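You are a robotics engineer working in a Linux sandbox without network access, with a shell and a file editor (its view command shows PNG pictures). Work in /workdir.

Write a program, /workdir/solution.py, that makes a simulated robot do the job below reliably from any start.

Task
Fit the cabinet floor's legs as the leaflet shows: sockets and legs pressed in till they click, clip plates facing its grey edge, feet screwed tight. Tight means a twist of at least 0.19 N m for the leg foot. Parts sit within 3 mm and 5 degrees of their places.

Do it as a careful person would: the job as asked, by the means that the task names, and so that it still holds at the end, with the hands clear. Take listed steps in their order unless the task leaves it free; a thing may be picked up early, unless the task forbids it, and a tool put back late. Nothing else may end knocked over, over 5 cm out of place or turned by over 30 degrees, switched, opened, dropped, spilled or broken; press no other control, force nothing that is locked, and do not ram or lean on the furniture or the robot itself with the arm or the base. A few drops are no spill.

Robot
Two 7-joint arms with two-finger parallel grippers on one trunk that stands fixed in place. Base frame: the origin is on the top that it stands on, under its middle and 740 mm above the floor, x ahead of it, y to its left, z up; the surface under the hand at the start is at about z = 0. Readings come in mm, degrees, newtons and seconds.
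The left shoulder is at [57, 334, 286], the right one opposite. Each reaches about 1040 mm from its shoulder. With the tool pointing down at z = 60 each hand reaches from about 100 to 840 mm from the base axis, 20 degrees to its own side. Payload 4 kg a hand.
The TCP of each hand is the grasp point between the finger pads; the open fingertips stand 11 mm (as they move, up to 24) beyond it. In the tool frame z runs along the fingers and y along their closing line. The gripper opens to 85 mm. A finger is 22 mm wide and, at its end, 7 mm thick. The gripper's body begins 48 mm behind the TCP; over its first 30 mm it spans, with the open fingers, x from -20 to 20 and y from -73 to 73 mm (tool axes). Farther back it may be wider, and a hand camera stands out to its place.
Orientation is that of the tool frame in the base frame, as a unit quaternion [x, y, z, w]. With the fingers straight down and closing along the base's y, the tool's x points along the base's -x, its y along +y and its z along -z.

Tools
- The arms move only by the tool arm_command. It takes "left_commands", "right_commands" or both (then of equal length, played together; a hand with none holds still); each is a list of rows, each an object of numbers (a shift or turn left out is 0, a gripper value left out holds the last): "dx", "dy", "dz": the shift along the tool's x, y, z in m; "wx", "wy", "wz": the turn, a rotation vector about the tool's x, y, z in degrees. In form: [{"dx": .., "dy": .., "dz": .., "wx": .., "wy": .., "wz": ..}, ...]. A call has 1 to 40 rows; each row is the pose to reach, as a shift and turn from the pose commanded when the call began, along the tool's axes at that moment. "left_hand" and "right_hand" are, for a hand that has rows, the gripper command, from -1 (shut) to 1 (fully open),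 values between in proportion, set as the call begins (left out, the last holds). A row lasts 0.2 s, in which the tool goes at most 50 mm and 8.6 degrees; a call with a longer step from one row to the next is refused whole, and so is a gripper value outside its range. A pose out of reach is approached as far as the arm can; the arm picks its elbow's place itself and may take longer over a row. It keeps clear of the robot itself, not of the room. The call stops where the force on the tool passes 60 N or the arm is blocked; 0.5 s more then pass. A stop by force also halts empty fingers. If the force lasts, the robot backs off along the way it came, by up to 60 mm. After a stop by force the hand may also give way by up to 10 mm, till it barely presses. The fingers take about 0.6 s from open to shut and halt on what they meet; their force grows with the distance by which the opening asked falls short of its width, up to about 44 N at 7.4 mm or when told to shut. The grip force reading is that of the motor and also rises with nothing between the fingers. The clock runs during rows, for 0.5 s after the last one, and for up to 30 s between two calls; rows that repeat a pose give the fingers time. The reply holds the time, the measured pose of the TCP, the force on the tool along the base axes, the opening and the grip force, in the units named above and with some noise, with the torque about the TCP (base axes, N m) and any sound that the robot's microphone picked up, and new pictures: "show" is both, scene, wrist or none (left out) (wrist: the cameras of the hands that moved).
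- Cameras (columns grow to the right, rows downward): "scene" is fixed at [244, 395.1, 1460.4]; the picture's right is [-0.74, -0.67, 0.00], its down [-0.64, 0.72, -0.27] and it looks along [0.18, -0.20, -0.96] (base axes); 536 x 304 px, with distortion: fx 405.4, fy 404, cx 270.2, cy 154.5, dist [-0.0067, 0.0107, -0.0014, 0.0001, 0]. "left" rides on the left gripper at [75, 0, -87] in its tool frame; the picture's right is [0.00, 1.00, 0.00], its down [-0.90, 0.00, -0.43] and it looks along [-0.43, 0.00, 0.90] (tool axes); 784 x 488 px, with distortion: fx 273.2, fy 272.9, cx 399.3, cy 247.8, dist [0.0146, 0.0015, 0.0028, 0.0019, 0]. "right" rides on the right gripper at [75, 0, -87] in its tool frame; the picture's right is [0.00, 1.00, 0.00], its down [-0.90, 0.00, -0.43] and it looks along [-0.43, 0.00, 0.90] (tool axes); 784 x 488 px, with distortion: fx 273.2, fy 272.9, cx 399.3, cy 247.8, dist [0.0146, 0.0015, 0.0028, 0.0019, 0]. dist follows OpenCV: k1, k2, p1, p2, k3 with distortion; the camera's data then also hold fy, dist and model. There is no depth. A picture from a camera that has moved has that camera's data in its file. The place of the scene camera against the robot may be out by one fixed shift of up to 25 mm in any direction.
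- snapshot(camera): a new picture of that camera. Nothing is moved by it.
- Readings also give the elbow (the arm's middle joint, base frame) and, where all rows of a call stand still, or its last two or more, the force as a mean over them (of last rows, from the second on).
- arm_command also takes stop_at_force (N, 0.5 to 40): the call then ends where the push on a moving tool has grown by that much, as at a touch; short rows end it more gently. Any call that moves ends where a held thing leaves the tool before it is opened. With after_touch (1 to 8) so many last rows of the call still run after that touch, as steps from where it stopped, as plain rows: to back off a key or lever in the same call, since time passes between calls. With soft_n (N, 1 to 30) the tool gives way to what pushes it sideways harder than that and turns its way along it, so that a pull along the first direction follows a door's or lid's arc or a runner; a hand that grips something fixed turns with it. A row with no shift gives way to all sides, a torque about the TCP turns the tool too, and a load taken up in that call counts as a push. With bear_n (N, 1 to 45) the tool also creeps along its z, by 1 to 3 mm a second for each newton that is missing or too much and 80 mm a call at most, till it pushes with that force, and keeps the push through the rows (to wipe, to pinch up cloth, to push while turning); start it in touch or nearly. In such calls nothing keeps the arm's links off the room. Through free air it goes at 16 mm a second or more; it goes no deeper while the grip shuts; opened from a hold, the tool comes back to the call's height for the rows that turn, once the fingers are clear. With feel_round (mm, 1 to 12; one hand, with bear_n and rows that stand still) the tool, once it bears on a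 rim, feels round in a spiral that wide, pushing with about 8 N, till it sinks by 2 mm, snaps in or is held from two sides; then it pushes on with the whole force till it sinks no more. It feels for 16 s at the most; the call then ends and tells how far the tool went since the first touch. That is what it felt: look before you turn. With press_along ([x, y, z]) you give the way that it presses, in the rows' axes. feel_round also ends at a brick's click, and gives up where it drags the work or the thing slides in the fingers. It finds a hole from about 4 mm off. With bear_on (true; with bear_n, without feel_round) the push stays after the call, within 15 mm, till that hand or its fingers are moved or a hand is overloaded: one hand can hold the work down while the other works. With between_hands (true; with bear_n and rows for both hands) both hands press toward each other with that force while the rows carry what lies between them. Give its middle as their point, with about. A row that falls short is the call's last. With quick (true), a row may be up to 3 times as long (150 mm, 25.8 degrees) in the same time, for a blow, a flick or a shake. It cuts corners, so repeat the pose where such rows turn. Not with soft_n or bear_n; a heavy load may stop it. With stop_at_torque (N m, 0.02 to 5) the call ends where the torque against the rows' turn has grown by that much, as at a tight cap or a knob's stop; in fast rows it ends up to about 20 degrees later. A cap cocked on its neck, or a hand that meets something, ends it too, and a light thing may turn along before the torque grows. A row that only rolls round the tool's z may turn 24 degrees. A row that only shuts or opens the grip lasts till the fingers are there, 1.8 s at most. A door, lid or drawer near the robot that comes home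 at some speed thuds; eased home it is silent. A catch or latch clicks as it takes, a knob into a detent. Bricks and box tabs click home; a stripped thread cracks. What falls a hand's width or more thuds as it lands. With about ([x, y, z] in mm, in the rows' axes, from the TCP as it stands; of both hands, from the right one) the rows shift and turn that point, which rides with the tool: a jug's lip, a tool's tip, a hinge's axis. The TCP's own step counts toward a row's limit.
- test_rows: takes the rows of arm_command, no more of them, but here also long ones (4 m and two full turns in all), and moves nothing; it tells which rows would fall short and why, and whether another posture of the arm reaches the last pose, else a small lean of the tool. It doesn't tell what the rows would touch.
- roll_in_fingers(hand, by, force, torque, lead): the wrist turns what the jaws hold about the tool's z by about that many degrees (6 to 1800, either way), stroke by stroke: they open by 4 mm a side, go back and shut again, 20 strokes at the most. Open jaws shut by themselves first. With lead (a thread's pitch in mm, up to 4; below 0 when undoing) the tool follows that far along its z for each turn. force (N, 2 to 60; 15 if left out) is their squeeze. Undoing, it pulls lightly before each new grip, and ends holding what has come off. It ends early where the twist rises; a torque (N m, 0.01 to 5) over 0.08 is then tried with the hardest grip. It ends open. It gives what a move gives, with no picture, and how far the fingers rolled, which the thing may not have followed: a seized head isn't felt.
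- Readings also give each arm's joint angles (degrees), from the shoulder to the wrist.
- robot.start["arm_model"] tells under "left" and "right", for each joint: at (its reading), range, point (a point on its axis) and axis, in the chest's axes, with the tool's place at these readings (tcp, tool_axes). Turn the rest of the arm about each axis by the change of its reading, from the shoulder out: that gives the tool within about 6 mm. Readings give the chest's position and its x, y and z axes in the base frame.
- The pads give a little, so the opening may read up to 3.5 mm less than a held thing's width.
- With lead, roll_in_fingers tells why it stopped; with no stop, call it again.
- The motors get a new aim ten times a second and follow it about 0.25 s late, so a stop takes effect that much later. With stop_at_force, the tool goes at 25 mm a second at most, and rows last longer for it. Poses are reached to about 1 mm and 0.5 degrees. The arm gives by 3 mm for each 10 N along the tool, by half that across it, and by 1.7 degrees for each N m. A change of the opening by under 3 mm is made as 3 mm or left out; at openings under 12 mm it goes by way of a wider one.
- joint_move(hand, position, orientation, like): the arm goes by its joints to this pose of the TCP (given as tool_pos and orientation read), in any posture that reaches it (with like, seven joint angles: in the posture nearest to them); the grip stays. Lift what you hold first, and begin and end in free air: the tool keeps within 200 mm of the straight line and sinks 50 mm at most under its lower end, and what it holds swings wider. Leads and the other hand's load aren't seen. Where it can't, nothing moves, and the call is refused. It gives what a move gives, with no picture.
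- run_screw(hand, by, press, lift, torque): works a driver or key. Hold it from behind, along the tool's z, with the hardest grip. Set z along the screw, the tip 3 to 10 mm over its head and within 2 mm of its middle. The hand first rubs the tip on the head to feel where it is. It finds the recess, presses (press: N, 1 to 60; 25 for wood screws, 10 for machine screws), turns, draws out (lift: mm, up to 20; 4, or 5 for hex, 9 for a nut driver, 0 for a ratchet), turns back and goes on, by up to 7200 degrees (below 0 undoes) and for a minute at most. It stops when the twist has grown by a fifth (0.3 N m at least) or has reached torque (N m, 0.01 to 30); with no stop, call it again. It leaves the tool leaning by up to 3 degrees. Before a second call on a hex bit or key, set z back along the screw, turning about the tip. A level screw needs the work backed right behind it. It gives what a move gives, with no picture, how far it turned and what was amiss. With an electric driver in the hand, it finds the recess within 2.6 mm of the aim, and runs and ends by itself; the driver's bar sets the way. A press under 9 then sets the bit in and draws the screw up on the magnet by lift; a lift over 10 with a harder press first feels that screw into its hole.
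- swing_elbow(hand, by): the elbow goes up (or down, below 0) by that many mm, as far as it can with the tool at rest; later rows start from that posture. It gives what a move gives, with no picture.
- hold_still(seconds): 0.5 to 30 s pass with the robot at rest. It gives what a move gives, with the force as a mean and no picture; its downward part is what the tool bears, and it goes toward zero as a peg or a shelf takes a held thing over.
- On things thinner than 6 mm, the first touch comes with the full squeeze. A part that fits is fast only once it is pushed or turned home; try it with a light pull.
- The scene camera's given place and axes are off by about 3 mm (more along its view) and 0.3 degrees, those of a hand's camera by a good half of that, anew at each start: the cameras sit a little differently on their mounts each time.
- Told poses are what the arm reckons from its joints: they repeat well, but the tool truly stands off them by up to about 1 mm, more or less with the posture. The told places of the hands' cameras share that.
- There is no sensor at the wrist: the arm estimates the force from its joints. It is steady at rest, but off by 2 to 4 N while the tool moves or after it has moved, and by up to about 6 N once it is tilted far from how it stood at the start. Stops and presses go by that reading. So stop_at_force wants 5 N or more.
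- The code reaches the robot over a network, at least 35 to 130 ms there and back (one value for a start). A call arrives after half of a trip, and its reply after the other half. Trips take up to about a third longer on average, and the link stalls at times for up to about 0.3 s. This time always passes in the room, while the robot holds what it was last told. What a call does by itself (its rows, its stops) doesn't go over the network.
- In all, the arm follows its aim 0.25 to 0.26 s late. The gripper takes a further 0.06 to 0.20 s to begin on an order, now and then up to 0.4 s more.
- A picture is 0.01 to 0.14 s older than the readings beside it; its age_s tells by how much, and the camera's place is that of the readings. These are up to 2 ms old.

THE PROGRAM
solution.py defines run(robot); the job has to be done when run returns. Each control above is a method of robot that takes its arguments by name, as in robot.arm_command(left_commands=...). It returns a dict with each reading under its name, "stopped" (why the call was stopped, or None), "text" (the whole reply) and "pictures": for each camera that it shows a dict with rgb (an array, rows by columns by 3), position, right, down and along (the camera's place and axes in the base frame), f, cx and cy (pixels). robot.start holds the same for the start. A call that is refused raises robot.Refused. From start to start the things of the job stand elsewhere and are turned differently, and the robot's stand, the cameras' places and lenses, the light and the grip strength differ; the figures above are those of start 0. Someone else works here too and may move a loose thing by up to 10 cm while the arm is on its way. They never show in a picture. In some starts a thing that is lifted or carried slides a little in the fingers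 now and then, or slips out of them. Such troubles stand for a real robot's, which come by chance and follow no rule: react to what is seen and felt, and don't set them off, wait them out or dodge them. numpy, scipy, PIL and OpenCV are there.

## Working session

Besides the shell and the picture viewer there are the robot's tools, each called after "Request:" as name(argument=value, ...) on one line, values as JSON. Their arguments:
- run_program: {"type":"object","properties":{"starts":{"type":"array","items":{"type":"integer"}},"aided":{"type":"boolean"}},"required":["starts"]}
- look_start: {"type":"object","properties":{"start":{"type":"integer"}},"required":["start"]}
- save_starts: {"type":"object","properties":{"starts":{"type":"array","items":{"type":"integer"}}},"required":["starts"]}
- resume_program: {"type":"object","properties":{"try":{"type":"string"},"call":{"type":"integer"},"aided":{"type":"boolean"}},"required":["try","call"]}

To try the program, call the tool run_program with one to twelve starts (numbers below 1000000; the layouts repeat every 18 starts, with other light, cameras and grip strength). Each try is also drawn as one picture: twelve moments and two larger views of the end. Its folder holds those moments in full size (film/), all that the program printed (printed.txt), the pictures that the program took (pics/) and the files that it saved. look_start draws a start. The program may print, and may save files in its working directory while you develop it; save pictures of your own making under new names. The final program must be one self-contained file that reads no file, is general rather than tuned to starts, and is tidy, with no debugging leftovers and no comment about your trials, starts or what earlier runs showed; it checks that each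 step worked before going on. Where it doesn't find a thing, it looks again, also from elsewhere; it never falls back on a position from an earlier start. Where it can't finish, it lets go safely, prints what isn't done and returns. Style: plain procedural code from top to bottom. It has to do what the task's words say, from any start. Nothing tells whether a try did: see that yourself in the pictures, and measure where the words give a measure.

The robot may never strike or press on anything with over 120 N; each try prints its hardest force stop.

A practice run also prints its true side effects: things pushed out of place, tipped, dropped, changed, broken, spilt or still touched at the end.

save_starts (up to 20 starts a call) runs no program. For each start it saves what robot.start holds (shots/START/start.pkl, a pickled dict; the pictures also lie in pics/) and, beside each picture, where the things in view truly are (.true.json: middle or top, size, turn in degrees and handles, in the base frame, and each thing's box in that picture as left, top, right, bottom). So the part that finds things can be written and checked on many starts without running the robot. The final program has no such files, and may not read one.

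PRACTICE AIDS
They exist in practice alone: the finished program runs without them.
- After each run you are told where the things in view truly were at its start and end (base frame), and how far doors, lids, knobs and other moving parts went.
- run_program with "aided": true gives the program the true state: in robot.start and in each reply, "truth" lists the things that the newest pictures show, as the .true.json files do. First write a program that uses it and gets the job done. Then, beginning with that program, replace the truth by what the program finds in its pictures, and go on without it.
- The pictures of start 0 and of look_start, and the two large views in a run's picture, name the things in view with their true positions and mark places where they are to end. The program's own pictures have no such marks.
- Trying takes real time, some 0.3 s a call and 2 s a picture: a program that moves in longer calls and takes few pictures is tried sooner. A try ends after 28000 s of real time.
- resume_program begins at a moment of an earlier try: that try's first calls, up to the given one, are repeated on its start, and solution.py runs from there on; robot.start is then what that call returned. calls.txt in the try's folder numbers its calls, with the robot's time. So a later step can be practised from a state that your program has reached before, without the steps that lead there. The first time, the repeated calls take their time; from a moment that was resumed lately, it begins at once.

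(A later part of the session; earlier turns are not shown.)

```bash
cd /workdir && cat src/d_move.py src/f_look.py
```

```text
# ---------------------------------------------------------------- moving

def send(cell, control, **arguments):
    """Call the robot, and keep its readings and what it heard; a refused call counts as stopped."""
    try:
        reply = getattr(cell["robot"], control)(**arguments)
    except cell["robot"].Refused:
        return {"stopped": "refused"}
    cell["now"].update(reply)
    if reply.get("heard"):
        cell["heard"] += " " + str(reply["heard"])
    return reply


def joints_now(cell, hand):
    return np.array(cell["now"][hand + "_joint angles"], float)


def tool_now(cell, hand):
    pose = shift(*cell["now"][hand + "_tool_pos"])
    pose[:3, :3] = Rotation.from_quat(cell["now"][hand + "_orientation"]).as_matrix()
    return pose


def rows_for(change, step, rest):
    """Rows that make this change of pose in steps of that many mm, then rest."""
    way = np.r_[change[:3, 3] / 1000, Rotation.from_matrix(change[:3, :3]).as_rotvec(degrees=True)]
    count = int(np.clip(np.ceil(max(1000 * length(way[:3]) / step, length(way[3:]) / 8)), 1, 40 - rest))
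    return [dict(zip(("dx", "dy", "dz", "wx", "wy", "wz"), (way * min(k / count, 1)).tolist()))
            for k in range(1, count + rest + 1)]


def go_straight(cell, hand, goal, step=30.0, rest=0, **options):
    """Move the tool along a line; tells whether it got there without a stop."""
    rows = rows_for(np.linalg.inv(cell["aim"][hand]) @ goal, step, rest)
    reply = send(cell, "arm_command", **{hand + "_commands": rows}, **options)
    cell["aim"][hand] = tool_now(cell, hand) if reply["stopped"] else goal
    return not reply["stopped"]


def go_up(cell, hand, by, step=30.0, **options):
    return go_straight(cell, hand, shift(0, 0, by) @ cell["aim"][hand], step, **options)


def draw_back(cell, hand, by):
    """Lift the empty hand off the work. Leaving a thing that it pressed may stop it once."""
    goal = shift(0, 0, by) @ tool_now(cell, hand)
    return go_straight(cell, hand, goal) or go_straight(cell, hand, goal)


def push_now(cell, hand):
    return cell["now"][hand + "_ft_force"][2]


def set_gap(cell, hand, gap):
    value = float(np.clip(gap / 42.6 - 1, -1, 1))
    send(cell, "arm_command", **{hand + "_commands": [{}], hand + "_hand": value})
    return cell["now"][hand + "_finger_gap"]


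def let_go(cell, hand, width):
    set_gap(cell, hand, width + 16)
    draw_back(cell, hand, 90)


def load_spheres(cell, hand):
    """The hand as it is now, with what it holds."""
    spheres, part = hand_spheres(cell["now"][hand + "_finger_gap"]), cell["held"][hand]
    if part is None:
        return spheres
    own = part_spheres(part["kind"])
    return np.vstack([spheres, np.c_[carry(part["in_hand"], own[:, :3]), own[:, 3]]])


def travel_cost(start, ends):
    return length((ends - start) * [1.5, 1.5, 1.0, 1.0, 0.6, 0.6, 0.3])


def find_way(cell, hand, goal):
    """Corners of a free way in joint space from where the arm stands to the goal, or None.

    Two trees grow from the ends till they meet. Near the ends the way may be as tight as they are.
    """
    arm, start, spheres = cell["arms"][hand], joints_now(cell, hand), load_spheres(cell, hand)
    ends = np.array([start, goal])
    end_rooms = clearance(cell, hand, ends, spheres, floor=50.0)

    def advance(a, b):
        steps = np.linspace(a, b, 3 + int(travel_cost(a, b) / 3))
        allowed = (end_rooms - 3 + 0.3 * np.maximum(travel_cost(ends, steps[:, None]) - 6, 0)).min(1)
        for k in range(0, len(steps), 12):
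            tight = clearance(cell, hand, steps[k:k + 12], spheres, floor=50.0) < np.minimum(allowed[k:k + 12], 25.0)
            if tight.any():
                return steps[max(k + np.argmax(tight) - 3, 0)]
        return b

    def grow(tree, target):
        branch = min(tree, key=lambda branch: travel_cost(branch[-1], target))
        tree.append(branch + [advance(branch[-1], target)])
        return tree[-1]

    trees, random = ([[start]], [[goal]]), cell["random"]
    for count in range(600):
        target = start + random.uniform(0, 1) * (goal - start)
        target += random.normal(0, min(0.5 + count / 60, 2), 7) * [25, 25, 15, 25, 30, 30, 30]
        target[3] = max(target[3], 20)
        first = grow(trees[count % 2], np.clip(target, *(arm["range"] + [5, -5]).T) if count else goal)
        second = grow(trees[1 - count % 2], first[-1])
        if second[-1] is first[-1]:
            way = (first + second[-2::-1])[::1 - 2 * (count % 2)]
            break
    else:
        return None
    for _ in range(3):
        fine = np.vstack([np.linspace(a, b, 4)[:-1] for a, b in zip(way, way[1:])] + [goal])
        way, k = [start], 0
        while k < len(fine) - 1:
            k = next((j for j in range(len(fine) - 1, k, -1) if np.array_equal(advance(fine[k], fine[j]), fine[j])), k + 1)
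            way.append(fine[k])
    return way


def hops(arm, a, b):
    """Split a line in joint space so that the tool keeps near the chord of each piece."""
    tips = arm_frames(arm, np.linspace(a, b, 9))[0][:, :3, 3]
    bulge, dip = length(tips - np.linspace(tips[0], tips[-1], 9)).max(), tips[[0, -1], 2].min() - tips[:, 2].min()
    if bulge < 90 and dip < 25 and np.abs(b - a).max() < 100:
        return [b]
    return hops(arm, a, (a + b) / 2) + hops(arm, (a + b) / 2, b)


def swing(cell, hand, joints, splits=3):
    """One move by the joints. With a load the arm refuses some that it will make in halves."""
    pose = arm_frames(cell["arms"][hand], joints)[0][0]
    stopped = send(cell, "joint_move", hand=hand, position=pose[:3, 3].tolist(), like=joints.tolist(),
                   orientation=Rotation.from_matrix(pose[:3, :3]).as_quat().tolist())["stopped"]
    if stopped == "refused" and splits:
        return all(swing(cell, hand, half, splits - 1) for half in ((joints_now(cell, hand) + joints) / 2, joints))
    cell["aim"][hand] = tool_now(cell, hand) if stopped else pose
    return not stopped and length(tool_now(cell, hand)[:3, 3] - pose[:3, 3]) < 10


def go_to(cell, hand, goal):
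    """Take the arm to these joint angles by a free way, the other one resting; tells whether it got there."""
    other = HANDS[hand == "left"]
    if cell["busy"] == other and not go_to(cell, other, rest_posture(cell, other)):
        return False
    cell["busy"] = hand
    way = find_way(cell, hand, goal)
    return way is not None and all(swing(cell, hand, joints)
                                   for a, b in zip(way, way[1:]) for joints in hops(cell["arms"][hand], a, b))


def postures(cell, hand, poses, swivels=(0, -30, 30, -65, 65)):
    """All postures for stacks of tool poses, each stack being passed along a line.

    Gives the stacks' numbers, the joint angles at their poses and how awkward each posture is.
    """
    arm, found = cell["arms"][hand], []
    for swivel in swivels:
        for flip in (1, -1):
            joints = arm_joints(arm, poses.reshape(-1, 4, 4), swivel, flip).reshape(poses.shape[:2] + (7,))
            room = joint_room(arm, joints).min(1)
            steady = np.abs(joints - joints[:, :1]).max((1, 2)) < 55
            good = np.flatnonzero((room > 5) & steady & (joints[..., 3].min(1) > 12) & (wrist_room(joints).min(1) > 20))
            straight = np.maximum(25 - np.abs(joints[good][..., [3, 5]]).min(1), 0) @ [12, 4]
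            found.append((good, joints[good], abs(swivel) + 3 * np.maximum(20 - room[good], 0) + straight))
    return [np.concatenate(column) for column in zip(*found)]


def best_posture(cell, hand, stacks, spheres, skip=()):
    """The easiest free posture for one of these stacks of tool poses: its cost, its stack, its first joints."""
    numbers, joints, costs = postures(cell, hand, stacks)
    costs = costs + 0.3 * travel_cost(joints_now(cell, hand), joints[:, 0]) + 25 * (cell["busy"] != hand)
    costs += cell["random"].uniform(0, 1 + 20 * cell["setbacks"], len(costs))
    best, order = (np.inf, None, None), np.argsort(costs)
    for batch in np.split(order, np.arange(16, len(order), 16)):
        if len(batch) == 0 or costs[batch[0]] > best[0]:
            break
        room = clearance(cell, hand, joints[batch].reshape(-1, 7), spheres, skip).reshape(len(batch), -1).min(1)
        totals = np.where(room > 1, costs[batch] + 30 * np.maximum(11 - room, 0), np.inf)
        k = int(np.argmin(totals))
        if totals[k] < best[0]:
            best = (totals[k], stacks[numbers[batch[k]]], joints[batch[k], 0])
    return best


def rest_posture(cell, hand):
    """Where an arm waits; its hand may stay turned as it is."""
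    if cell["leaflet"] is not None:
        cell["rest"][hand][6] = np.clip(joints_now(cell, hand)[6], -150, 150)
    return cell["rest"][hand]


def fold_away(cell, hand):
    """Find the arm a place to wait in, high over its own side and clear of the wall, and go there."""
    for bearing in (50, 25, 0, -15):
        rest = np.array([bearing if hand == "left" else -bearing, -5, 0, 95, 0, 90, 0]) * cell["arms"][hand]["sense"]
        turned = rest + np.arange(-150, 151, 50)[:, None] * np.eye(7)[6]
        rest[6] = np.clip(joints_now(cell, hand)[6], -150, 150)
        if clearance(cell, hand, turned, hand_spheres(85)).min() > 15 and go_to(cell, hand, rest):
            cell["rest"][hand], cell["busy"] = rest, None
            return


# ---------------------------------------------------------------- looking round

def plainly_seen(cell, camera, points):
    """At which of these points on the table a part would show whole and from high enough."""
    eye = camera["pose"][:3, 3]
    corners = points[:, None] * [1, 1, 0] + grid([-35, 35], [-35, 35], 20).reshape(-1, 3)
    fitted = [part for part in cell["parts"] if part["hole"] is not None]
    return in_view(cell, camera, corners, 8.0, fitted).all(1) & (length(points - eye) < 1.5 * eye[2])


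def look_at(cell, points, weights, distance, hands=HANDS):
    """Take a hand to where its camera sees most of these points; gives that hand, or None."""
    random, count, views = cell["random"], 240, []
    bearings = random.uniform(0, 360, count)
    tools = (turn(2, bearings) @ turn(1, 180 + 32 * random.uniform(0, 1, count) ** 2)
             @ turn(2, random.uniform(0, 360, count)) @ shift(0, 0, -distance))
    aims = points[random.choice(len(points), (count, 2), p=weights / weights.sum())]
    tools[:, :3, 3] += aims[:, 0] + np.clip((aims[:, 1] - aims[:, 0]) / 2, -120, 120)
    for hand in hands:
        other, camera = HANDS[hand == "left"], cell["cameras"][hand]
        numbers, joints, costs = postures(cell, hand, tools[:, None], (0,))
        fixed = np.vstack([MAST, robot_spheres(cell, other, cell["rest"][other])])
        free = clearance(cell, hand, joints[:, 0], load_spheres(cell, hand), floor=60.0) > 35
        for number, posture, cost in list(zip(numbers[free], joints[free, 0], costs[free]))[:70]:
            spheres = np.vstack([fixed, robot_spheres(cell, hand, posture)])
            gain = weights @ plainly_seen(cell, dict(camera, pose=tools[number] @ camera["pose"], spheres=spheres), points)
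            cost += 0.3 * travel_cost(joints_now(cell, hand), posture) + 40 * (cell["busy"] not in (hand, None))
            views.append((gain / (250 + cost), hand, posture))
    for gain, hand, posture in sorted(views, key=lambda view: -view[0])[:4]:
        if gain > 0 and go_to(cell, hand, posture):
            return hand
    return None


def board_points(cell, back=0.0, side=0.0):
    """Points on the table under the board, and that far behind it and to its sides."""
    xs, ys = np.arange(BOARD_X[0] - back, BOARD_X[1] + 1, 38), np.linspace(BOARD_Y[0] - side, BOARD_Y[1] + side, 11)
    return carry(cell["board"], grid(xs, ys, 0).reshape(-1, 3))


def locate_board(cell):
    """Find the board from high above, which of its edges is the grey one, and the leaflet behind it.

    Gives the hand that looked and its picture, or nothing.
    """
    front_known = cell["leaflet"] is not None
    if cell["board"] is None:
        cell["board"] = (find_board(cell, take_picture(cell, "scene"), (400, 50)) + [shift(350, 80)])[0]
    for attempt in range(10):
        behind = front_known and cell["leaflet"] is None
        points = board_points(cell, 230.0 * behind, 40.0 + 80 * behind + 20 * attempt)
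        hand = look_at(cell, points, np.ones(len(points)), 390)
        if hand is None:
            continue
        picture = take_picture(cell, hand)
        poses = find_board(cell, picture, cell["board"][:3, 3])
        if not poses:
            continue
        merits = [pose[:3, 0] @ cell["board"][:3, 0] if front_known else front_merit(cell, picture, pose) for pose in poses]
        move_board(cell, poses[int(np.argmax(merits))])
        if refit_board(cell, picture) and abs(merits[0] - merits[1]) > 0.15:
            front_known = True
            if cell["leaflet"] is None:
                cell["leaflet"] = find_leaflet(cell, picture)
            if cell["leaflet"] is not None:
                return hand, picture
    return None, None


def board_in_place(cell, picture):
    """Fit the board to a close picture. Where that fails, find it anew from above, unless that was just done."""
    if refit_board(cell, picture) or cell["located"] == cell["rounds"] - 1:
        return True
    cell["located"] = cell["rounds"]
    locate_board(cell)
    return False


def calibrate(cell, hand):
    """Find how a hand's camera truly sits, from the board seen with the hand turned three ways."""
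    points, views = board_points(cell), []
    if look_at(cell, points, np.exp(-(length(points - points.mean(0)) / 90) ** 2), 200, (hand,)) is None:
        return
    posture = joints_now(cell, hand)
    for roll in np.array([125.0, 0.0, -125.0]) * (1 if posture[6] > 0 else -1):
        posture[6] = roll
        if clearance(cell, hand, posture, load_spheres(cell, hand))[0] > 20 and go_to(cell, hand, posture):
            views.append(take_picture(cell, hand))
    if len(views) < 2 or not refit_board(cell, views[0]):
        return
    for _ in range(2):
        motion, mount, share = fit_edges([(picture, board_edges(cell, picture)) for picture in views], cell["board"],
                                         (2.5, 2.5, 0.3, 0.1, 0.1, 0.3), (1.5, 1.5, 2.5, 0.25, 0.25, 0.25))
        if share > 0.6:
            move_board(cell, motion @ cell["board"])
            cell["mount"][hand] = cell["mount"][hand] @ mount
            for picture in views:
                picture["pose"] = picture["pose"] @ mount


def loose_parts(cell, kind=None):
    return [part for part in cell["parts"] if part["hole"] is None and kind in (None, part["kind"])]


def forget(cell, part):
    cell["parts"] = [other for other in cell["parts"] if other is not part]


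def search_anew(cell, near):
    """All of the table counts as not yet seen, and most of all what is near this point."""
    points = carry(cell["board"], grid(np.arange(-400, 401, 50), np.arange(-700, 701, 50), 0).reshape(-1, 3))
    reach = np.min([length(points - arm["points"][0] * [1, 1, 0]) for arm in cell["arms"].values()], axis=0)
    cell["unseen"] = points[(reach > 70) & (reach < 1000) & (leaflet_distance(cell, points) > 10)
                            & (wall_distance(cell, points) > 0)]
    cell["focus"] = np.array(near)


def note_parts(cell, picture, near, half):
    """Bring what is known of the loose parts round a place up to what this picture shows."""
    used = [part["kind"] for part in all_parts(cell) if part["hole"] is not None or "in_hand" in part]
    found = find_parts(cell, picture, near, half, [kind for kind in PLACES if used.count(kind) < len(PLACES[kind])])
    for part in loose_parts(cell):
        place, again = middle(part), settled(cell, picture, part)
        rivals = [new for new in found if length(middle(new) - place) < 35]
        found = [new for new in found if length(middle(new) - place) >= 35]
        if again["share"] > max([new["share"] + 0.1 for new in rivals], default=0.75):
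            rivals = [again]
        if any(length(middle(new) - place) > 8 or new["range"] - 80 < part["range"] for new in rivals):
            forget(cell, part)
            found += rivals
        elif not rivals and np.abs(place - near)[:2].max() < half - 40 and plainly_seen(cell, picture, place[None])[0]:
            forget(cell, part)
            search_anew(cell, place)
    cell["parts"] += found
    unseen = cell["unseen"]
    cell["unseen"] = unseen[~(plainly_seen(cell, picture, unseen) & (np.abs(unseen - near)[:, :2].max(1) < half - 40))]


def seen_again(cell, hand, part):
    """The part as the hand's camera shows it now; nothing if it is not where it was."""
    place, part["range"] = middle(part), np.inf
    note_parts(cell, take_picture(cell, hand), place, 220)
    forget(cell, part)
    for seen in loose_parts(cell, part["kind"]):
        if length(middle(seen) - place) < 15:
            return seen
    search_anew(cell, place)
    return None


def find_missing(cell):
    """Look over the table till all parts are known, or no place is left to look at."""
    for _ in range(12):
        known = [part["kind"] for part in all_parts(cell)]
        if len(cell["unseen"]) == 0 or all(known.count(kind) >= len(PLACES[kind]) for kind in PLACES):
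            return
        hand = look_at(cell, cell["unseen"], 1 / (1 + (length(cell["unseen"] - cell["focus"]) / 330) ** 4), 340)
        if hand is None:
            break
        picture = take_picture(cell, hand)
        refit_board(cell, picture)
        note_parts(cell, picture, picture["pose"][:3, 3], 560)
    cell["unseen"] = cell["unseen"][:0]
```

```bash
cd /workdir && cat src/e_see.py; cat dev/logwrap.py dev/mk.py dev/sum.sh
```

```text
# ---------------------------------------------------------------- pictures

def camera_of(shot):
    pose = np.eye(4)
    pose[:3] = np.column_stack([shot[key] for key in ("right", "down", "along", "position")])
    lens = np.array([[shot["f"], 0, shot["cx"]], [0, shot.get("fy", shot["f"]), shot["cy"]], [0, 0, 1]])
    return {"pose": pose, "lens": lens, "size": shot["rgb"].shape[1::-1]}


def develop(cell, name, shot):
    """A picture without distortion, its colours taken against the table's."""
    picture = camera_of(shot)
    picture["pose"] = picture["pose"] @ cell["mount"][name]
    picture["spheres"] = np.vstack([MAST] + [robot_spheres(cell, hand, joints_now(cell, hand)) for hand in HANDS])
    maps = cv2.initUndistortRectifyMap(picture["lens"], np.array(shot.get("dist", [0.0] * 5)), None,
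                                       picture["lens"], picture["size"], cv2.CV_32FC1)
    rgb = cv2.remap(np.float32(shot["rgb"]), *maps, cv2.INTER_CUBIC, borderMode=cv2.BORDER_REPLICATE)
    picture["light"] = np.maximum(cv2.GaussianBlur(rgb, (0, 0), 0.7), 0) + 8
    picture["colour"] = np.log(picture["light"]) @ COLOUR_AXES
    if cell["board"] is None:
        points = grid(np.arange(50, 650, 15), np.arange(-450, 550, 15), 0).reshape(-1, 3)
        tints = np.zeros((len(points), 1))
    else:
        points = carry(cell["board"], grid(np.arange(-270, 270, 15), np.arange(-570, 570, 15), 0).reshape(-1, 3))
        tints = (board_distance(cell, points) < 0)[:, None] * BOARD_TINT
    seen = in_view(cell, picture, points, 5.0)
    if seen.any():
        picture["colour"] -= np.median((colour_at(picture, project(picture, points)) - tints)[seen], axis=0)
    return picture


def take_picture(cell, name):
    return develop(cell, name, cell["robot"].snapshot(camera=name)["pictures"][name])


def project(camera, points, pose=None):
    p = carry(np.linalg.inv(camera["pose"] if pose is None else pose), points)
    return p[..., :2] / np.maximum(p[..., 2:], 1e-3) * np.diag(camera["lens"])[:2] + camera["lens"][:2, 2]


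def colour_at(picture, pixels, layer="colour"):
    where = np.float32(np.clip(pixels, -1, 9999)).reshape(len(pixels), -1, 2)
    colours = cv2.remap(picture[layer], where, None, cv2.INTER_LINEAR, borderMode=cv2.BORDER_REPLICATE)
    return colours.reshape(pixels.shape[:-1] + (3,))


def hides(part, eye, points, grow=0.0):
    """Which of these points a part hides from the eye."""
    to_part = np.linalg.inv(part["pose"])
    p = carry(to_part, points)
    d = carry(to_part, eye) - p
    flat, rise = d[..., :2], d[..., 2] + 1e-9
    hidden = np.zeros(p.shape[:-1], bool)
    for number, (x, y, r, low, high) in enumerate(cylinders(part["kind"])):
        a, b, start = (low - grow - p[..., 2]) / rise, (high + grow - p[..., 2]) / rise, p[..., :2] - (x, y)
        first, last = np.maximum(np.minimum(a, b), 0), np.minimum(np.maximum(a, b), 1)
        nearest = np.clip(-(start * flat).sum(-1) / ((flat ** 2).sum(-1) + 1e-9), first, last)
        hit = (first < last) & (length(start + nearest[..., None] * flat) < r + grow)
        if part["kind"] == "clip" and number == 0:
            hit &= np.maximum(*[length(start + share[..., None] * flat) for share in (first, last)]) > BORES["clip"] - grow
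        hidden |= hit
    return hidden


def in_view(cell, camera, points, margin, parts=()):
    """Which points are in the camera's frame and not hidden by the robot, the leaflet or these parts."""
    pixels, eye = project(camera, points), camera["pose"][:3, 3]
    seen = ((pixels > 4) & (pixels < np.array(camera["size"]) - 5)).all(-1)
    points, spheres = points[seen], camera["spheres"]
    spheres = spheres[length(spheres[:, :3] - eye) > spheres[:, 3] + 10]
    reach, centres = length(points - eye)[:, None], spheres[:, :3] - eye
    along = (points - eye) / reach @ centres.T
    nearest = np.clip(along, 0, reach)
    free = ((centres ** 2).sum(1) - 2 * nearest * along + nearest ** 2 > (spheres[:, 3] + margin) ** 2).all(1)
    if cell["leaflet"] is not None:
        shares = np.linspace(0, min(1.0, LEAFLET_RISE / eye[2]), 20)[:, None, None]
        free &= leaflet_distance(cell, points + shares * (eye - points)).min(0) > 8
    for part in parts:
        free &= ~hides(part, eye, points, margin)
    seen[seen] = free
    return seen


# ---------------------------------------------------------------- fitting edges

def rim(radius, z, x=0.0, y=0.0):
    """An edge is given as pairs of close points along it."""
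    a = np.linspace(0, 2 * np.pi, int(2.2 * radius), endpoint=False)[:, None] + [0, 0.004]
    return np.stack([x + radius * np.cos(a), y + radius * np.sin(a), np.full_like(a, z)], axis=-1)


def line(a, b, step=3.0):
    a, b = np.array(a, float), np.array(b, float)
    count = int(np.ceil(length(b - a) / step))
    return a + ((np.arange(count)[:, None] + [0.5, 0.55]) / count)[..., None] * (b - a)


def part_edges(part, eye):
    """The rims and the outline that a part shows to the eye."""
    kind, own_eye = part["kind"], carry(np.linalg.inv(part["pose"]), eye)
    top = SHAPES[kind][-1][2]
    edges = [rim(BORES[kind], top)] if kind in BORES else []
    for r, low, high in SHAPES[kind]:
        edges += [rim(r, low), rim(r, high)]
        half = np.degrees(np.arccos(r / max(length(own_eye[:2]), r)))
        for side in (half, -half) if half > 0 else ():
            edges.append(carry(turn(2, heading(own_eye) + side), line((r, 0, low), (r, 0, high))))
    if kind == "clip":
        back, wing, neck = PLATE_FACE - PLATE_THICKNESS, PLATE_WIDTH / 2, NECK_WIDTH / 2
        half = [(21.0, neck), (back, neck), (back, wing), (PLATE_FACE, wing)]
        corners = half + [(x, -y) for x, y in half[::-1]]
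        edges += [line(a + (z,), b + (z,), 2.0) for a, b in zip(corners, corners[1:]) for z in (0, top)]
    edges = carry(part["pose"], np.concatenate(edges))
    return edges[~hides(part, eye, edges[:, 0], -0.6)]


def all_parts(cell):
    """The parts that lie about or are fitted, and those in the hands."""
    held = [dict(part, pose=tool_now(cell, hand) @ part["in_hand"]) for hand, part in cell["held"].items() if part]
    return cell["parts"] + held


def shown(cell, picture, edges, hiding):
    return edges[in_view(cell, picture, edges[:, 0], 1.0, hiding)]


def board_edges(cell, picture):
    """What the picture shows of the board's top, its holes and the parts in them."""
    corners = [(x, y, BOARD_TOP) for x, y in ((BOARD_X[0], BOARD_Y[0]), (BOARD_X[0], BOARD_Y[1]),
                                              (BOARD_X[1] - GREY_EDGE, BOARD_Y[1]), (BOARD_X[1] - GREY_EDGE, BOARD_Y[0]))]
    own = [line(a, b, 11.0) for a, b in zip(corners, corners[1:] + corners[:1])]
    own += [rim(HOLE_RADIUS, BOARD_TOP, x, y) for x, y in HOLES]
    parts = all_parts(cell)
    edges = [shown(cell, picture, carry(cell["board"], np.concatenate(own)), parts)]
    for part in parts:
        if part["hole"] is not None:
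            own = part_edges(part, picture["pose"][:3, 3])
            own = own[own[:, 0, 2] > BOARD_TOP + 1]
            edges.append(shown(cell, picture, own, [other for other in parts if other is not part]))
    return np.concatenate(edges)


def fit_edges(views, frame, spread, camera_spread=(0,) * 6):
    """Move a model till its edges lie on those of the pictures; views are pairs of a picture and edges.

    The spreads tell how far it may be off along and about the frame's axes, and the camera along and about
    its own. Gives the model's motion, the camera's, and the share of the edges that was found.
    """
    spread = np.r_[spread, camera_spread].astype(float)
    scale = np.eye(12)[spread > 0] * spread
    views = [(picture, edges) for picture, edges in views if len(edges)]
    if sum(len(edges) for _, edges in views) < 15:
        return np.eye(4), np.eye(4), 0.0
    steps, values, random = np.arange(-26, 26.1, 0.5), np.zeros(len(scale)), np.random.default_rng(0)

    def motions(values):
        return frame @ nudge((values @ scale)[:6]) @ np.linalg.inv(frame), nudge((values @ scale)[6:])

    def pixels(values):
        model, mount = motions(values)
        return np.concatenate([project(picture, carry(model, edges), picture["pose"] @ mount) for picture, edges in views])

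    for reach in (1.0, 0.3, 0.0):
        pairs = pixels(values)
        along = pairs[:, 1] - pairs[:, 0]
        normals = along[:, ::-1] * [1, -1] / np.maximum(length(along), 1e-9)[:, None]
        slopes = np.column_stack([((pixels(values + 0.01 * unit) - pairs)[:, 0] * normals).sum(1) / 0.01
                                  for unit in np.eye(len(values))])
        across = np.split(pairs[:, :1] + steps[:, None] * normals[:, None], np.cumsum([len(e) for _, e in views])[:-1])
        light = np.concatenate([colour_at(picture, where, "light") for (picture, _), where in zip(views, across)])
        rise = (np.roll(light, 2, axis=1) - np.roll(light, -2, axis=1)) / cv2.dilate(light, np.ones((1, 13)))
        contrast = length(rise @ COLOUR_AXES * [1, 2.5, 2.5])
        contrast[:, :2] = contrast[:, -2:] = 0
        strength = contrast ** 2 / (contrast ** 2 + 0.12 ** 2)
        tries = random.normal(0, reach, (2000 if reach else 1, len(values)))
        tries[0] = 0
        columns = np.clip(np.rint((slopes @ tries.T - steps[0]) * 2).astype(int), 0, len(steps) - 1)
        merit = np.take_along_axis(strength, columns, axis=1).mean(0) - 0.004 * ((values + tries) ** 2).sum(1)
        change = tries[np.argmax(merit)]
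        for _ in range(8):
            near = np.exp(-0.5 * ((steps - (slopes @ change)[:, None]) / 1.2) ** 2)
            pull = near * contrast ** 3 + 1e-12
            found, weight = pull @ steps / pull.sum(1), (near * strength).sum(1) / (near.sum(1) + 1e-9)
            change = np.linalg.solve(slopes.T * weight @ slopes + np.eye(len(values)), slopes.T * weight @ found - values)
        values = values + change
    window = np.abs(steps - (slopes @ change)[:, None])
    on_edge, beside = (contrast * (window <= 1.0)).max(1), (contrast * (window <= 2.5)).max(1)
    return *motions(values), float(np.mean((on_edge > 0.07) & (on_edge > 0.9 * beside)))


def refit_part(cell, picture, part, frame, spread):
    """A part's pose as the picture shows it, and how well it shows it."""
    edges = part_edges(part, picture["pose"][:3, 3])
    others = [other for other in all_parts(cell) if length(middle(other) - middle(part)) > 30]
    motion, _, share = fit_edges([(picture, shown(cell, picture, edges, others))], frame, spread)
    return motion @ part["pose"], share


def move_board(cell, pose):
    """The board lies flat on the table, and the fitted parts go with it."""
    pose = shift(*pose[:2, 3]) @ turn(2, heading(pose[:, 0]))
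    for part in cell["parts"]:
        if part["hole"] is not None:
            part["pose"] = pose @ np.linalg.inv(cell["board"]) @ part["pose"]
    cell["board"] = pose


def refit_board(cell, picture):
    motion, _, share = fit_edges([(picture, board_edges(cell, picture))], cell["board"], (3, 3, 0.7, 0, 0, 1),
                                 (0, 0, 0, 0.1, 0.1, 0.1))
    if share > 0.5:
        move_board(cell, motion @ cell["board"])
    return share > 0.5


# ---------------------------------------------------------------- finding things

def chart(cell, picture, centre, half, step, z=0.0, parts=()):
    """A level plane as the picture shows it: its points, their colours, and which of them are in view."""
    span = step * np.arange(-(half // step), half // step + 1)
    points = grid(centre[0] + span, centre[1] + span, z)
    coarse = in_view(cell, picture, points[1::3, 1::3], 4.0, parts)
    seen = np.pad(coarse.repeat(3, 0).repeat(3, 1), (0, 2))[:len(span), :len(span)]
    return points, colour_at(picture, project(picture, points)), seen


def soft(excess):
    return np.clip(excess, -1, 1).astype(np.float32)


def match(evidence, inside, beside):
    """Where a shape fits best on a chart of evidence for and against it: its merit, row and column."""
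    weights = inside / max(inside.sum(), 1) - beside / max(beside.sum(), 1)
    merits = cv2.matchTemplate(np.float32(evidence), np.float32(weights / 2), cv2.TM_CCORR)
    row, column = np.unravel_index(np.argmax(merits), merits.shape)
    return float(merits[row, column]), row + len(inside) // 2, column + len(inside) // 2


def find_board(cell, picture, near):
    """The board's pose from its wooden top, either way round; nothing if it does not show."""
    points, colours, seen = chart(cell, picture, near, 700, 4.0, BOARD_TOP)
    wooden = soft((colours[..., 2] - colours[..., 1] - 0.14) / 0.05) * seen
    span, half = 4.0 * np.arange(-60, 61), np.array([BOARD_X[1] - GREY_EDGE - BOARD_X[0], 2 * BOARD_Y[1]]) / 2
    tries = []
    for yaw in np.arange(0, 180, 1.5):
        beyond = (np.abs(carry(turn(2, -yaw), grid(span, span, 0))[..., :2]) - half).max(-1)
        tries.append(match(wooden, beyond < 0, (beyond > 0) & (beyond < 20)) + (yaw,))
    merit, row, column, yaw = max(tries)
    return [shift(*points[row, column, :2]) @ turn(2, yaw + about) @ shift(-half[0] - BOARD_X[0])
            for about in (0, 180) if merit > 0.5]


def front_merit(cell, picture, pose):
    """How well the board fits this way round: its holes lie off its middle, and its front edge is grey."""
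    trial = dict(cell, board=pose)
    _, _, share = fit_edges([(picture, board_edges(trial, picture))], pose, (3, 3, 0, 0, 0, 1))
    strip = carry(pose, grid(BOARD_X[1] + np.arange(-9, 4.0), np.arange(-170, 171, 5), BOARD_TOP))
    clear = in_view(cell, picture, strip, 4.0).all(0)
    blue = colour_at(picture, project(picture, strip))[:, clear, 1]
    return share + 2 * (np.median(blue, axis=1).max() if clear.sum() > 10 else 0.05)


def find_leaflet(cell, picture):
    """The leaflet's pose from the white margin along its lower edge, behind the board; both ends must show."""
    points, colours, seen = chart(cell, picture, cell["board"][:3, 3], 750, 3.0)
    paper = soft((colours[..., 1] + 0.1 * colours[..., 0] - 0.055) / 0.03) * seen
    own, span, tries = carry(np.linalg.inv(cell["board"]), points), 3.0 * np.arange(-85, 86), []
    paper *= (own[..., 0] < BOARD_X[0]) & (own[..., 0] > BOARD_X[0] - 230)
    for yaw in heading(cell["board"][:, 0]) + np.arange(-24, 25, 1.5):
        x, y, _ = np.moveaxis(carry(turn(2, -yaw), grid(span, span, 0)), -1, 0)
        margin, beyond = (x < 0) & (x > -9), np.abs(y) - LEAFLET_WIDTH / 2
        table = (x > 0) & (x < 9) & (beyond < 0) | (np.abs(x) < 9) & (beyond > 0) & (beyond < 30)
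        tries.append(match(paper, margin & (beyond < 0), table) + (yaw,))
    merit, row, column, yaw = max(tries)
    pose = shift(*points[row, column]) @ turn(2, yaw)
    corners = [(-LEAFLET_RUN * up, LEAFLET_WIDTH / 2 * side, LEAFLET_RISE * up)
               for up, side in ((0.6, -1), (0, -1), (0, 1), (0.6, 1))]
    edges = carry(pose, np.concatenate([line(a, b, 5.0) for a, b in zip(corners, corners[1:])]))
    motion, _, share = fit_edges([(picture, shown(cell, picture, edges, ()))], pose, (3, 8, 0, 0, 0, 1))
    x, y, _ = np.moveaxis(carry(np.linalg.inv(motion @ pose), points), -1, 0)
    ends = [sign * paper[(x < 0) & (x > -9) & (np.abs(side * y - LEAFLET_WIDTH / 2 + 15 * sign) < 10)]
            for side in (1, -1) for sign in (1, -1)]
    whole = all(end.sum() > 0.3 * len(end) for end in ends)
    return motion @ pose if merit > 0.6 and share > 0.6 and whole else None


def best_parts(cell, picture, points, colours, evidence, kinds):
    """The parts that may make the blob in the middle of a patch of the chart, each with its merit."""
    eye, seed, inner = picture["pose"][:3, 3], points[len(points) // 2, len(points) // 2], points[10:-10, 10:-10]
    floor = BOARD_TOP * (board_distance(cell, seed + (eye - seed) * 35 / eye[2] - 25 * UP) < 0)
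    spot = seed + (eye - seed) * (floor + 18) / eye[2] - 18 * UP
    core = slice(len(points) // 2 - 8, len(points) // 2 + 9)
    lightness, tries = np.median(colours[core, core, 0][evidence[core, core] >= evidence[core, core].mean()]), []
    for kind in kinds:
        darkest, usual, lightest = LIGHTNESS[kind]
        if not darkest < lightness < lightest:
            continue
        own = np.minimum(evidence, soft(np.minimum(colours[..., 0] - darkest, lightest - colours[..., 0]) / 0.15))
        own[evidence == 0] = 0
        for tilt, spin in RESTS[kind][:None if kind in cell["dropped"] else 1]:
            turned, rest = [], resting(kind, tilt, spin)
            for yaw in np.arange(0, 360, 360 if tilt % 180 == 0 and kind != "clip" else 12):
                part = {"kind": kind, "pose": shift(*spot) @ turn(2, yaw) @ rest, "hole": None}
                inside = hides(part, eye, inner)
                merit, row, column = match(own, inside, cv2.dilate(np.uint8(inside), np.ones((5, 5))) > inside)
                part["pose"] = shift(*(points[row, column] - seed) * (1 - (floor + 18) / eye[2])) @ part["pose"]
                part["merit"] = merit - 0.15 * (lightness - usual) ** 2 - 0.04 * (tilt != RESTS[kind][0][0])
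                turned.append(part)
            best = int(np.argmax([part["merit"] for part in turned]))
            tries += [turned[best]] + [turned[best - len(turned) // 2]] * (len(turned) > 1)
    return tries


def blemish(picture, part):
    """A foot's sole is plain but for its shading, unlike a socket seen from above: how far this part's is from that."""
    own = grid(np.arange(-15, 16, 3), np.arange(-15, 16, 3), SHAPES["foot"][-1][2]).reshape(-1, 3)
    sole = carry(part["pose"], own)
    if part["kind"] != "foot" or hides(part, picture["pose"][:3, 3], sole, -0.6).any():
        return 0.0
    lightness = colour_at(picture, project(picture, sole))[:, 0]
    shading = own @ np.linalg.lstsq(own, lightness, rcond=None)[0]
    return float(np.clip(7 * (lightness - shading).std() - 0.45, 0, 0.8))


def settled(cell, picture, part):
    """A loose part, fitted to the picture as it rests."""
    turns, part = part["kind"] == "clip" or abs(part["pose"][2, 2]) < 0.9, dict(part)
    for spread in ((2.5, 2.5, 0, 0, 0, 5 * turns), (1, 1, 0, 0, 0, 2 * turns)):
        part["pose"], part["share"] = refit_part(cell, picture, part, shift(*middle(part)), spread)
    return dict(part, range=length(middle(part) - picture["pose"][:3, 3]))


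def find_parts(cell, picture, near, half, kinds):
    """The loose parts of these kinds that the picture shows round a place.

    After searches in vain, a poorer likeness will do: a part may have come to lean on something.
    """
    fitted = [part for part in all_parts(cell) if part["hole"] is not None or "in_hand" in part]
    points, colours, seen = chart(cell, picture, near, half + 110, 2.5, 0.0, fitted)
    eye, found = picture["pose"][:3, 3], []
    evidence = soft(np.maximum(colours[..., 1] + 0.1 * np.maximum(colours[..., 0], 0) - 0.075,
                               -0.2 * (colours[..., 0] + 0.85)) / 0.035)
    evidence *= seen
    surroundings = 1.4 * cv2.GaussianBlur(np.float32((evidence > -0.6) & seen), (0, 0), 22)
    wanted = np.pad(np.ones(np.array(seen.shape) - 84, bool), 42) & (length(points - eye) < 1.75 * eye[2])
    for _ in range(30):
        blobs = cv2.morphologyEx(np.float32(evidence > 0), cv2.MORPH_CLOSE, np.ones((11, 11)))
        heat = (cv2.GaussianBlur(blobs, (0, 0), 6) - surroundings) * wanted
        row, column = np.unravel_index(np.argmax(heat), heat.shape)
        if heat[row, column] < 0.1:
            break
        patch = np.s_[row - 42:row + 43, column - 42:column + 43]
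        tries = best_parts(cell, picture, points[patch], colours[patch], evidence[patch], kinds)
        least = max([part["merit"] - 0.2 for part in tries] + [0.4])
        tries = [settled(cell, picture, part) for part in tries if part["merit"] > least]
        for part in tries:
            part["merit"] += part["share"] - blemish(picture, part)
        best = max(tries, key=lambda part: part["merit"], default=None)
        if best is not None and best["merit"] > 1.0 - 0.1 * min(cell["searches"], 3) * (best["kind"] in cell["dropped"]):
            found.append(best)
            evidence[patch][hides(best, eye, points[patch], 4.0)] = 0
        wanted[row - 8:row + 9, column - 8:column + 9] = False
    return found


import pickle as _pk, time as _tm, sys as _sys, base64 as _b64, traceback as _tb
_L={'truth':None,'n':0}
def _say(*a): print(*a,file=_L['f'],flush=True)
def _r(v,n=1): return np.round(np.asarray(v,float),n).tolist()
class _Log:
    def __init__(s,r):
        s.r=r; s.start=r.start; s.Refused=r.Refused; _L['f']=open('log.txt','w'); s.t=_tm.time()
    def __getattr__(s,name):
        def call(**kw):
            hand=kw.get('hand') or kw.get('camera') or ('left' if 'left_commands' in kw else 'right')
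            short={k:(np.round(v,0).astype(int).tolist() if k in('position','like') else round(v,2) if isinstance(v,float) else v) for k,v in kw.items() if not k.endswith('commands') and k not in('orientation','hand','camera','position','press_along','like')}
            if name=='arm_command':
                rows=kw[hand+'_commands']; short['n']=len(rows); short['to']=[round(rows[-1].get(k,0)*(1000 if k[0]=='d' else 1),1) for k in('dx','dy','dz','wx','wy','wz')]
            try: r=getattr(s.r,name)(**kw)
            except s.Refused as e:
                _say('   REFUSED',name,hand,short,kw.get('like'),e); _L['n']+=0; raise
            _L['n']+=1
            if name=='snapshot':
                if r.get('truth'): _L['truth']=true_world(r['truth']['things'] if isinstance(r['truth'],dict) else r['truth'])
                _L['pics']=_L.get('pics',0)+1
                _say(_L['n'],'snap',hand); return r
            if name=='test_rows': return r
            extra=[l for l in r['text'].split('\n') if not l.startswith(('left_','right_','chest','time','left joints','right joints'))]
            off=''
            if name=='joint_move' and np.abs(np.array(kw['like'])-r[hand+'_joint angles']).max()>3: off='OFFPOSTURE'+str(_r(kw['like'],0))
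            _say(_L['n'],'t%.0f'%r['time'],name[:5],hand[0],' '.join('%s=%s'%(k[:8],v) for k,v in short.items()),'->',r[hand+'_tool_pos'],'F',r[hand+'_ft_force'],'Tz',r[hand+'_wrist_torque'][2],'gap',r[hand+'_finger_gap'],'q',np.round(r[hand+'_joint angles']).astype(int).tolist(),off,[e.replace("the force on the tool changed by as much as was asked; the commanded pose now lies on the row's line, as far along as the tool got",'TOUCH') for e in extra] or '')
            return r
        return call
def _desc(p):
    s='%s%s'%(p['kind'],_r(middle(p)))
    if abs(p['pose'][2,2])<0.99 or p['pose'][2,2]<0: s+=' tilt%.0f>%.0f'%(np.degrees(np.arccos(p['pose'][2,2])),heading(p['pose'][:,2]))
    elif p['kind']=='clip': s+=' yaw%.1f'%heading(p['pose'][:,0])
    if 'merit' in p: s+=' m%.2f'%p['merit']
    if _L['truth'] and _L['truth']['parts']:
        q,d,a=part_error(p,_L['truth']); s+=' err%s,%.0f%s'%(_r(d),a,'' if q['kind']==p['kind'] else ' WRONGKIND')
    return s
def _board(cell):
    b=cell['board']; s='board %s %.2f'%(_r(b[:2,3]),heading(b[:,0]))
    if _L['truth'] and 'board' in _L['truth']:
        t=_L['truth']['board']; s+=' err%s,%.1f'%(_r((b-t)[:2,3]),wrap(heading(b[:,0])-heading(t[:,0])))
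    return s
def _hook(name,after=None,before=None):
    if name not in globals(): return
    f=globals()[name]
    def g(*a,**k):
        if before: before(*a,**k)
        t=_tm.process_time(); r=f(*a,**k)
        if after: after(r,*a,**k)
        return r
    globals()[name]=g
def _fit(r,*a,**k): _L['share']=r[2]
_hook('fit_edges',_fit)
_hook('refit_board',lambda r,cell,*a,**k:_say('   #',_board(cell),'share %.2f'%_L['share'],r))
_hook('front_merit',lambda r,cell,picture,pose:_say('   # front',_r(pose[:2,3]),_r(heading(pose[:,0])),'share %.2f merit %.2f'%(_L['share'],r)))
_hook('blemish',lambda r,picture,part:_say('   #     blemish %.2f'%r,_desc(part)) if r>0 else None)
_hook('find_leaflet',lambda r,*a,**k:_say('   # leaflet',None if r is None else (_r(r[:2,3]),_r(heading(r[:,0]))),'share %.2f'%_L['share'],'true',(_r(_L['truth']['leaflet'][:2,3]),_r(heading(_L['truth']['leaflet'][:,0]))) if _L['truth'] and 'leaflet' in _L['truth'] else None))
_hook('find_parts',lambda r,*a,**k:[_say('   #   seen',_desc(p)) for p in r])
def _rp(r,cell,picture,part,*a,**k):
    if _sys._getframe(2).f_code.co_name not in('find_parts','settled'): _say('   # refit',_sys._getframe(2).f_code.co_name,_desc(dict(part,pose=r[0])),'moved',_r(middle(dict(part,pose=r[0]))-middle(part)),'turned',_r(Rotation.from_matrix(r[0][:3,:3]@part['pose'][:3,:3].T).as_rotvec(degrees=True)),'share %.2f'%r[1])
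_hook('refit_part',_rp)
_hook('calibrate',lambda r,cell,hand:_say('   # mount',hand,_r(cell['mount'][hand][:3,3],2),_r(Rotation.from_matrix(cell['mount'][hand][:3,:3]).as_rotvec(degrees=True),2),'share %.2f'%_L['share'],_board(cell)))
_hook('find_way',lambda r,*a:_say('   # NO WAY') if r is None else None)
def _state(cell,name='state'):
    _pk.dump({k:v for k,v in cell.items() if k not in('robot','now')}|{'_truth':_L['truth'],'_pic':_L.get('pics'),'now':{k:v for k,v in cell['now'].items() if k not in('pictures','truth')}},open(name+'_%04d.pkl'%_L['n'],'wb'))
_hook('take_picture',lambda r,cell,name:_state(cell,'snap'))
def _step(name,tell):
    def before(cell,*a,**k):
        if name!='pick_up': _state(cell)
        _say('##',name,tell(cell,*a,**k))
    _hook(name,lambda r,cell,*a,**k:_say('## ->',name,'OK' if r else 'FAILED'),before)
_hook('find_missing',None,lambda cell:_state(cell))
_hook('plan_pick',lambda r,cell,kind,holes:_say('## NO PLAN',kind,holes,[_desc(p) for p in loose_parts(cell,kind)]) if r is None else None)
_step('pick_up',lambda cell,hand,part,grip,width,*a:'%s %s lean %.0f width %.0f'%(hand,_desc(part),np.degrees(np.arccos(-grip[2,2])),width))
_step('put_down',lambda cell,hand,holes:'%s %s %s'%(hand,cell['held'][hand]['kind'],holes))
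_step('press_home',lambda cell,part:'%s hole %d'%(part['kind'],part['hole']))
_step('screw_home',lambda cell,part:'%s hole %d'%(part['kind'],part['hole']))
_hook('insert',lambda r,cell,hand,*a:_say('   # insert',r,'lower face %.1f'%lower_face(cell,hand) if cell['held'][hand] else 'lost'))
_hook('feel_top',lambda r,cell,hand,part:_say('   # top',r,'proud %.1f'%proud(cell,hand,part['kind'])))
_hook('check_hold',lambda r,cell,hand,*a:_say('   # held now',_desc(all_parts(cell)[-1])),lambda cell,hand,*a:None)
_step('face_front',lambda cell,part:'hole %d'%part['hole'])
_step('take_out',lambda cell,part:_desc(part))
_step('shove',lambda cell,part:_desc(part))
_hook('seen_again',lambda r,*a:_say('   # again',r and _desc(r)+' share %.2f'%r['share']))
_hook('locate_board',None,lambda cell:_say('## locate_board'))
_run=run
def run(robot):
    w=_Log(robot)
    try:
        if globals().get('_STATE'):
            cell=_pk.loads(_b64.b64decode(_STATE)); cell['robot']=w; cell.setdefault('searches',0); cell['now'].update(robot.start); _L['n']=_CALL
            _resumed(cell)
        else: _run(w)
    except Exception:
        _say(_tb.format_exc()); print(_tb.format_exc()[-600:])
    _say('real time %.0f'%(_tm.time()-w.t))
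import sys,os,base64,glob
# mk.py [extra.py] [run_folder call]
src=''.join(open('/workdir/src/'+n).read() for n in sorted(os.listdir('/workdir/src')) if n.endswith('.py'))
args=sys.argv[1:]
if args==['final']: open('/workdir/solution.py','w').write(src); sys.exit()
src+='\n\n'+open('/workdir/dev/truth.py').read()+open('/workdir/dev/logwrap.py').read()
src+='\ndef _resumed(cell):\n    do_job(cell)\n'
extra=[a for a in args if a.endswith('.py')]; args=[a for a in args if not a.endswith('.py')]
if args:
    f=glob.glob('/workdir/runs/%s*/**/state_%04d.pkl'%(args[0],int(args[1])),recursive=True)[0]
    src+='\n_CALL=%d\n_STATE=%r\n'%(int(args[1]),base64.b64encode(open(f,'rb').read()))
for e in extra: src+='\n'+open(e).read()
open('/workdir/solution.py','w').write(src)
#!/bin/bash
# sum.sh RUN : anomalies of each try
for d in /workdir/runs/$1*; do echo "== $(basename $d): $(tr '\n' ';' < $d/printed.txt | cut -c1-300)"; grep -n "^## \|NO WAY\|REFUSED\|Trace\|insert False\|top False\|real time\|force on the tool passed\|blocked\|thud\|crack" $d/log.txt | awk '/## ->.*FAILED/{print prev " => FAILED"} /## [a-z]/{prev=$0} /NO WAY|REFUSED|Trace|False|NO PLAN|real time|passed|blocked|thud|crack/{print} /locate_board/{if(n++)print}' | cut -c1-${2:-170}; done
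```

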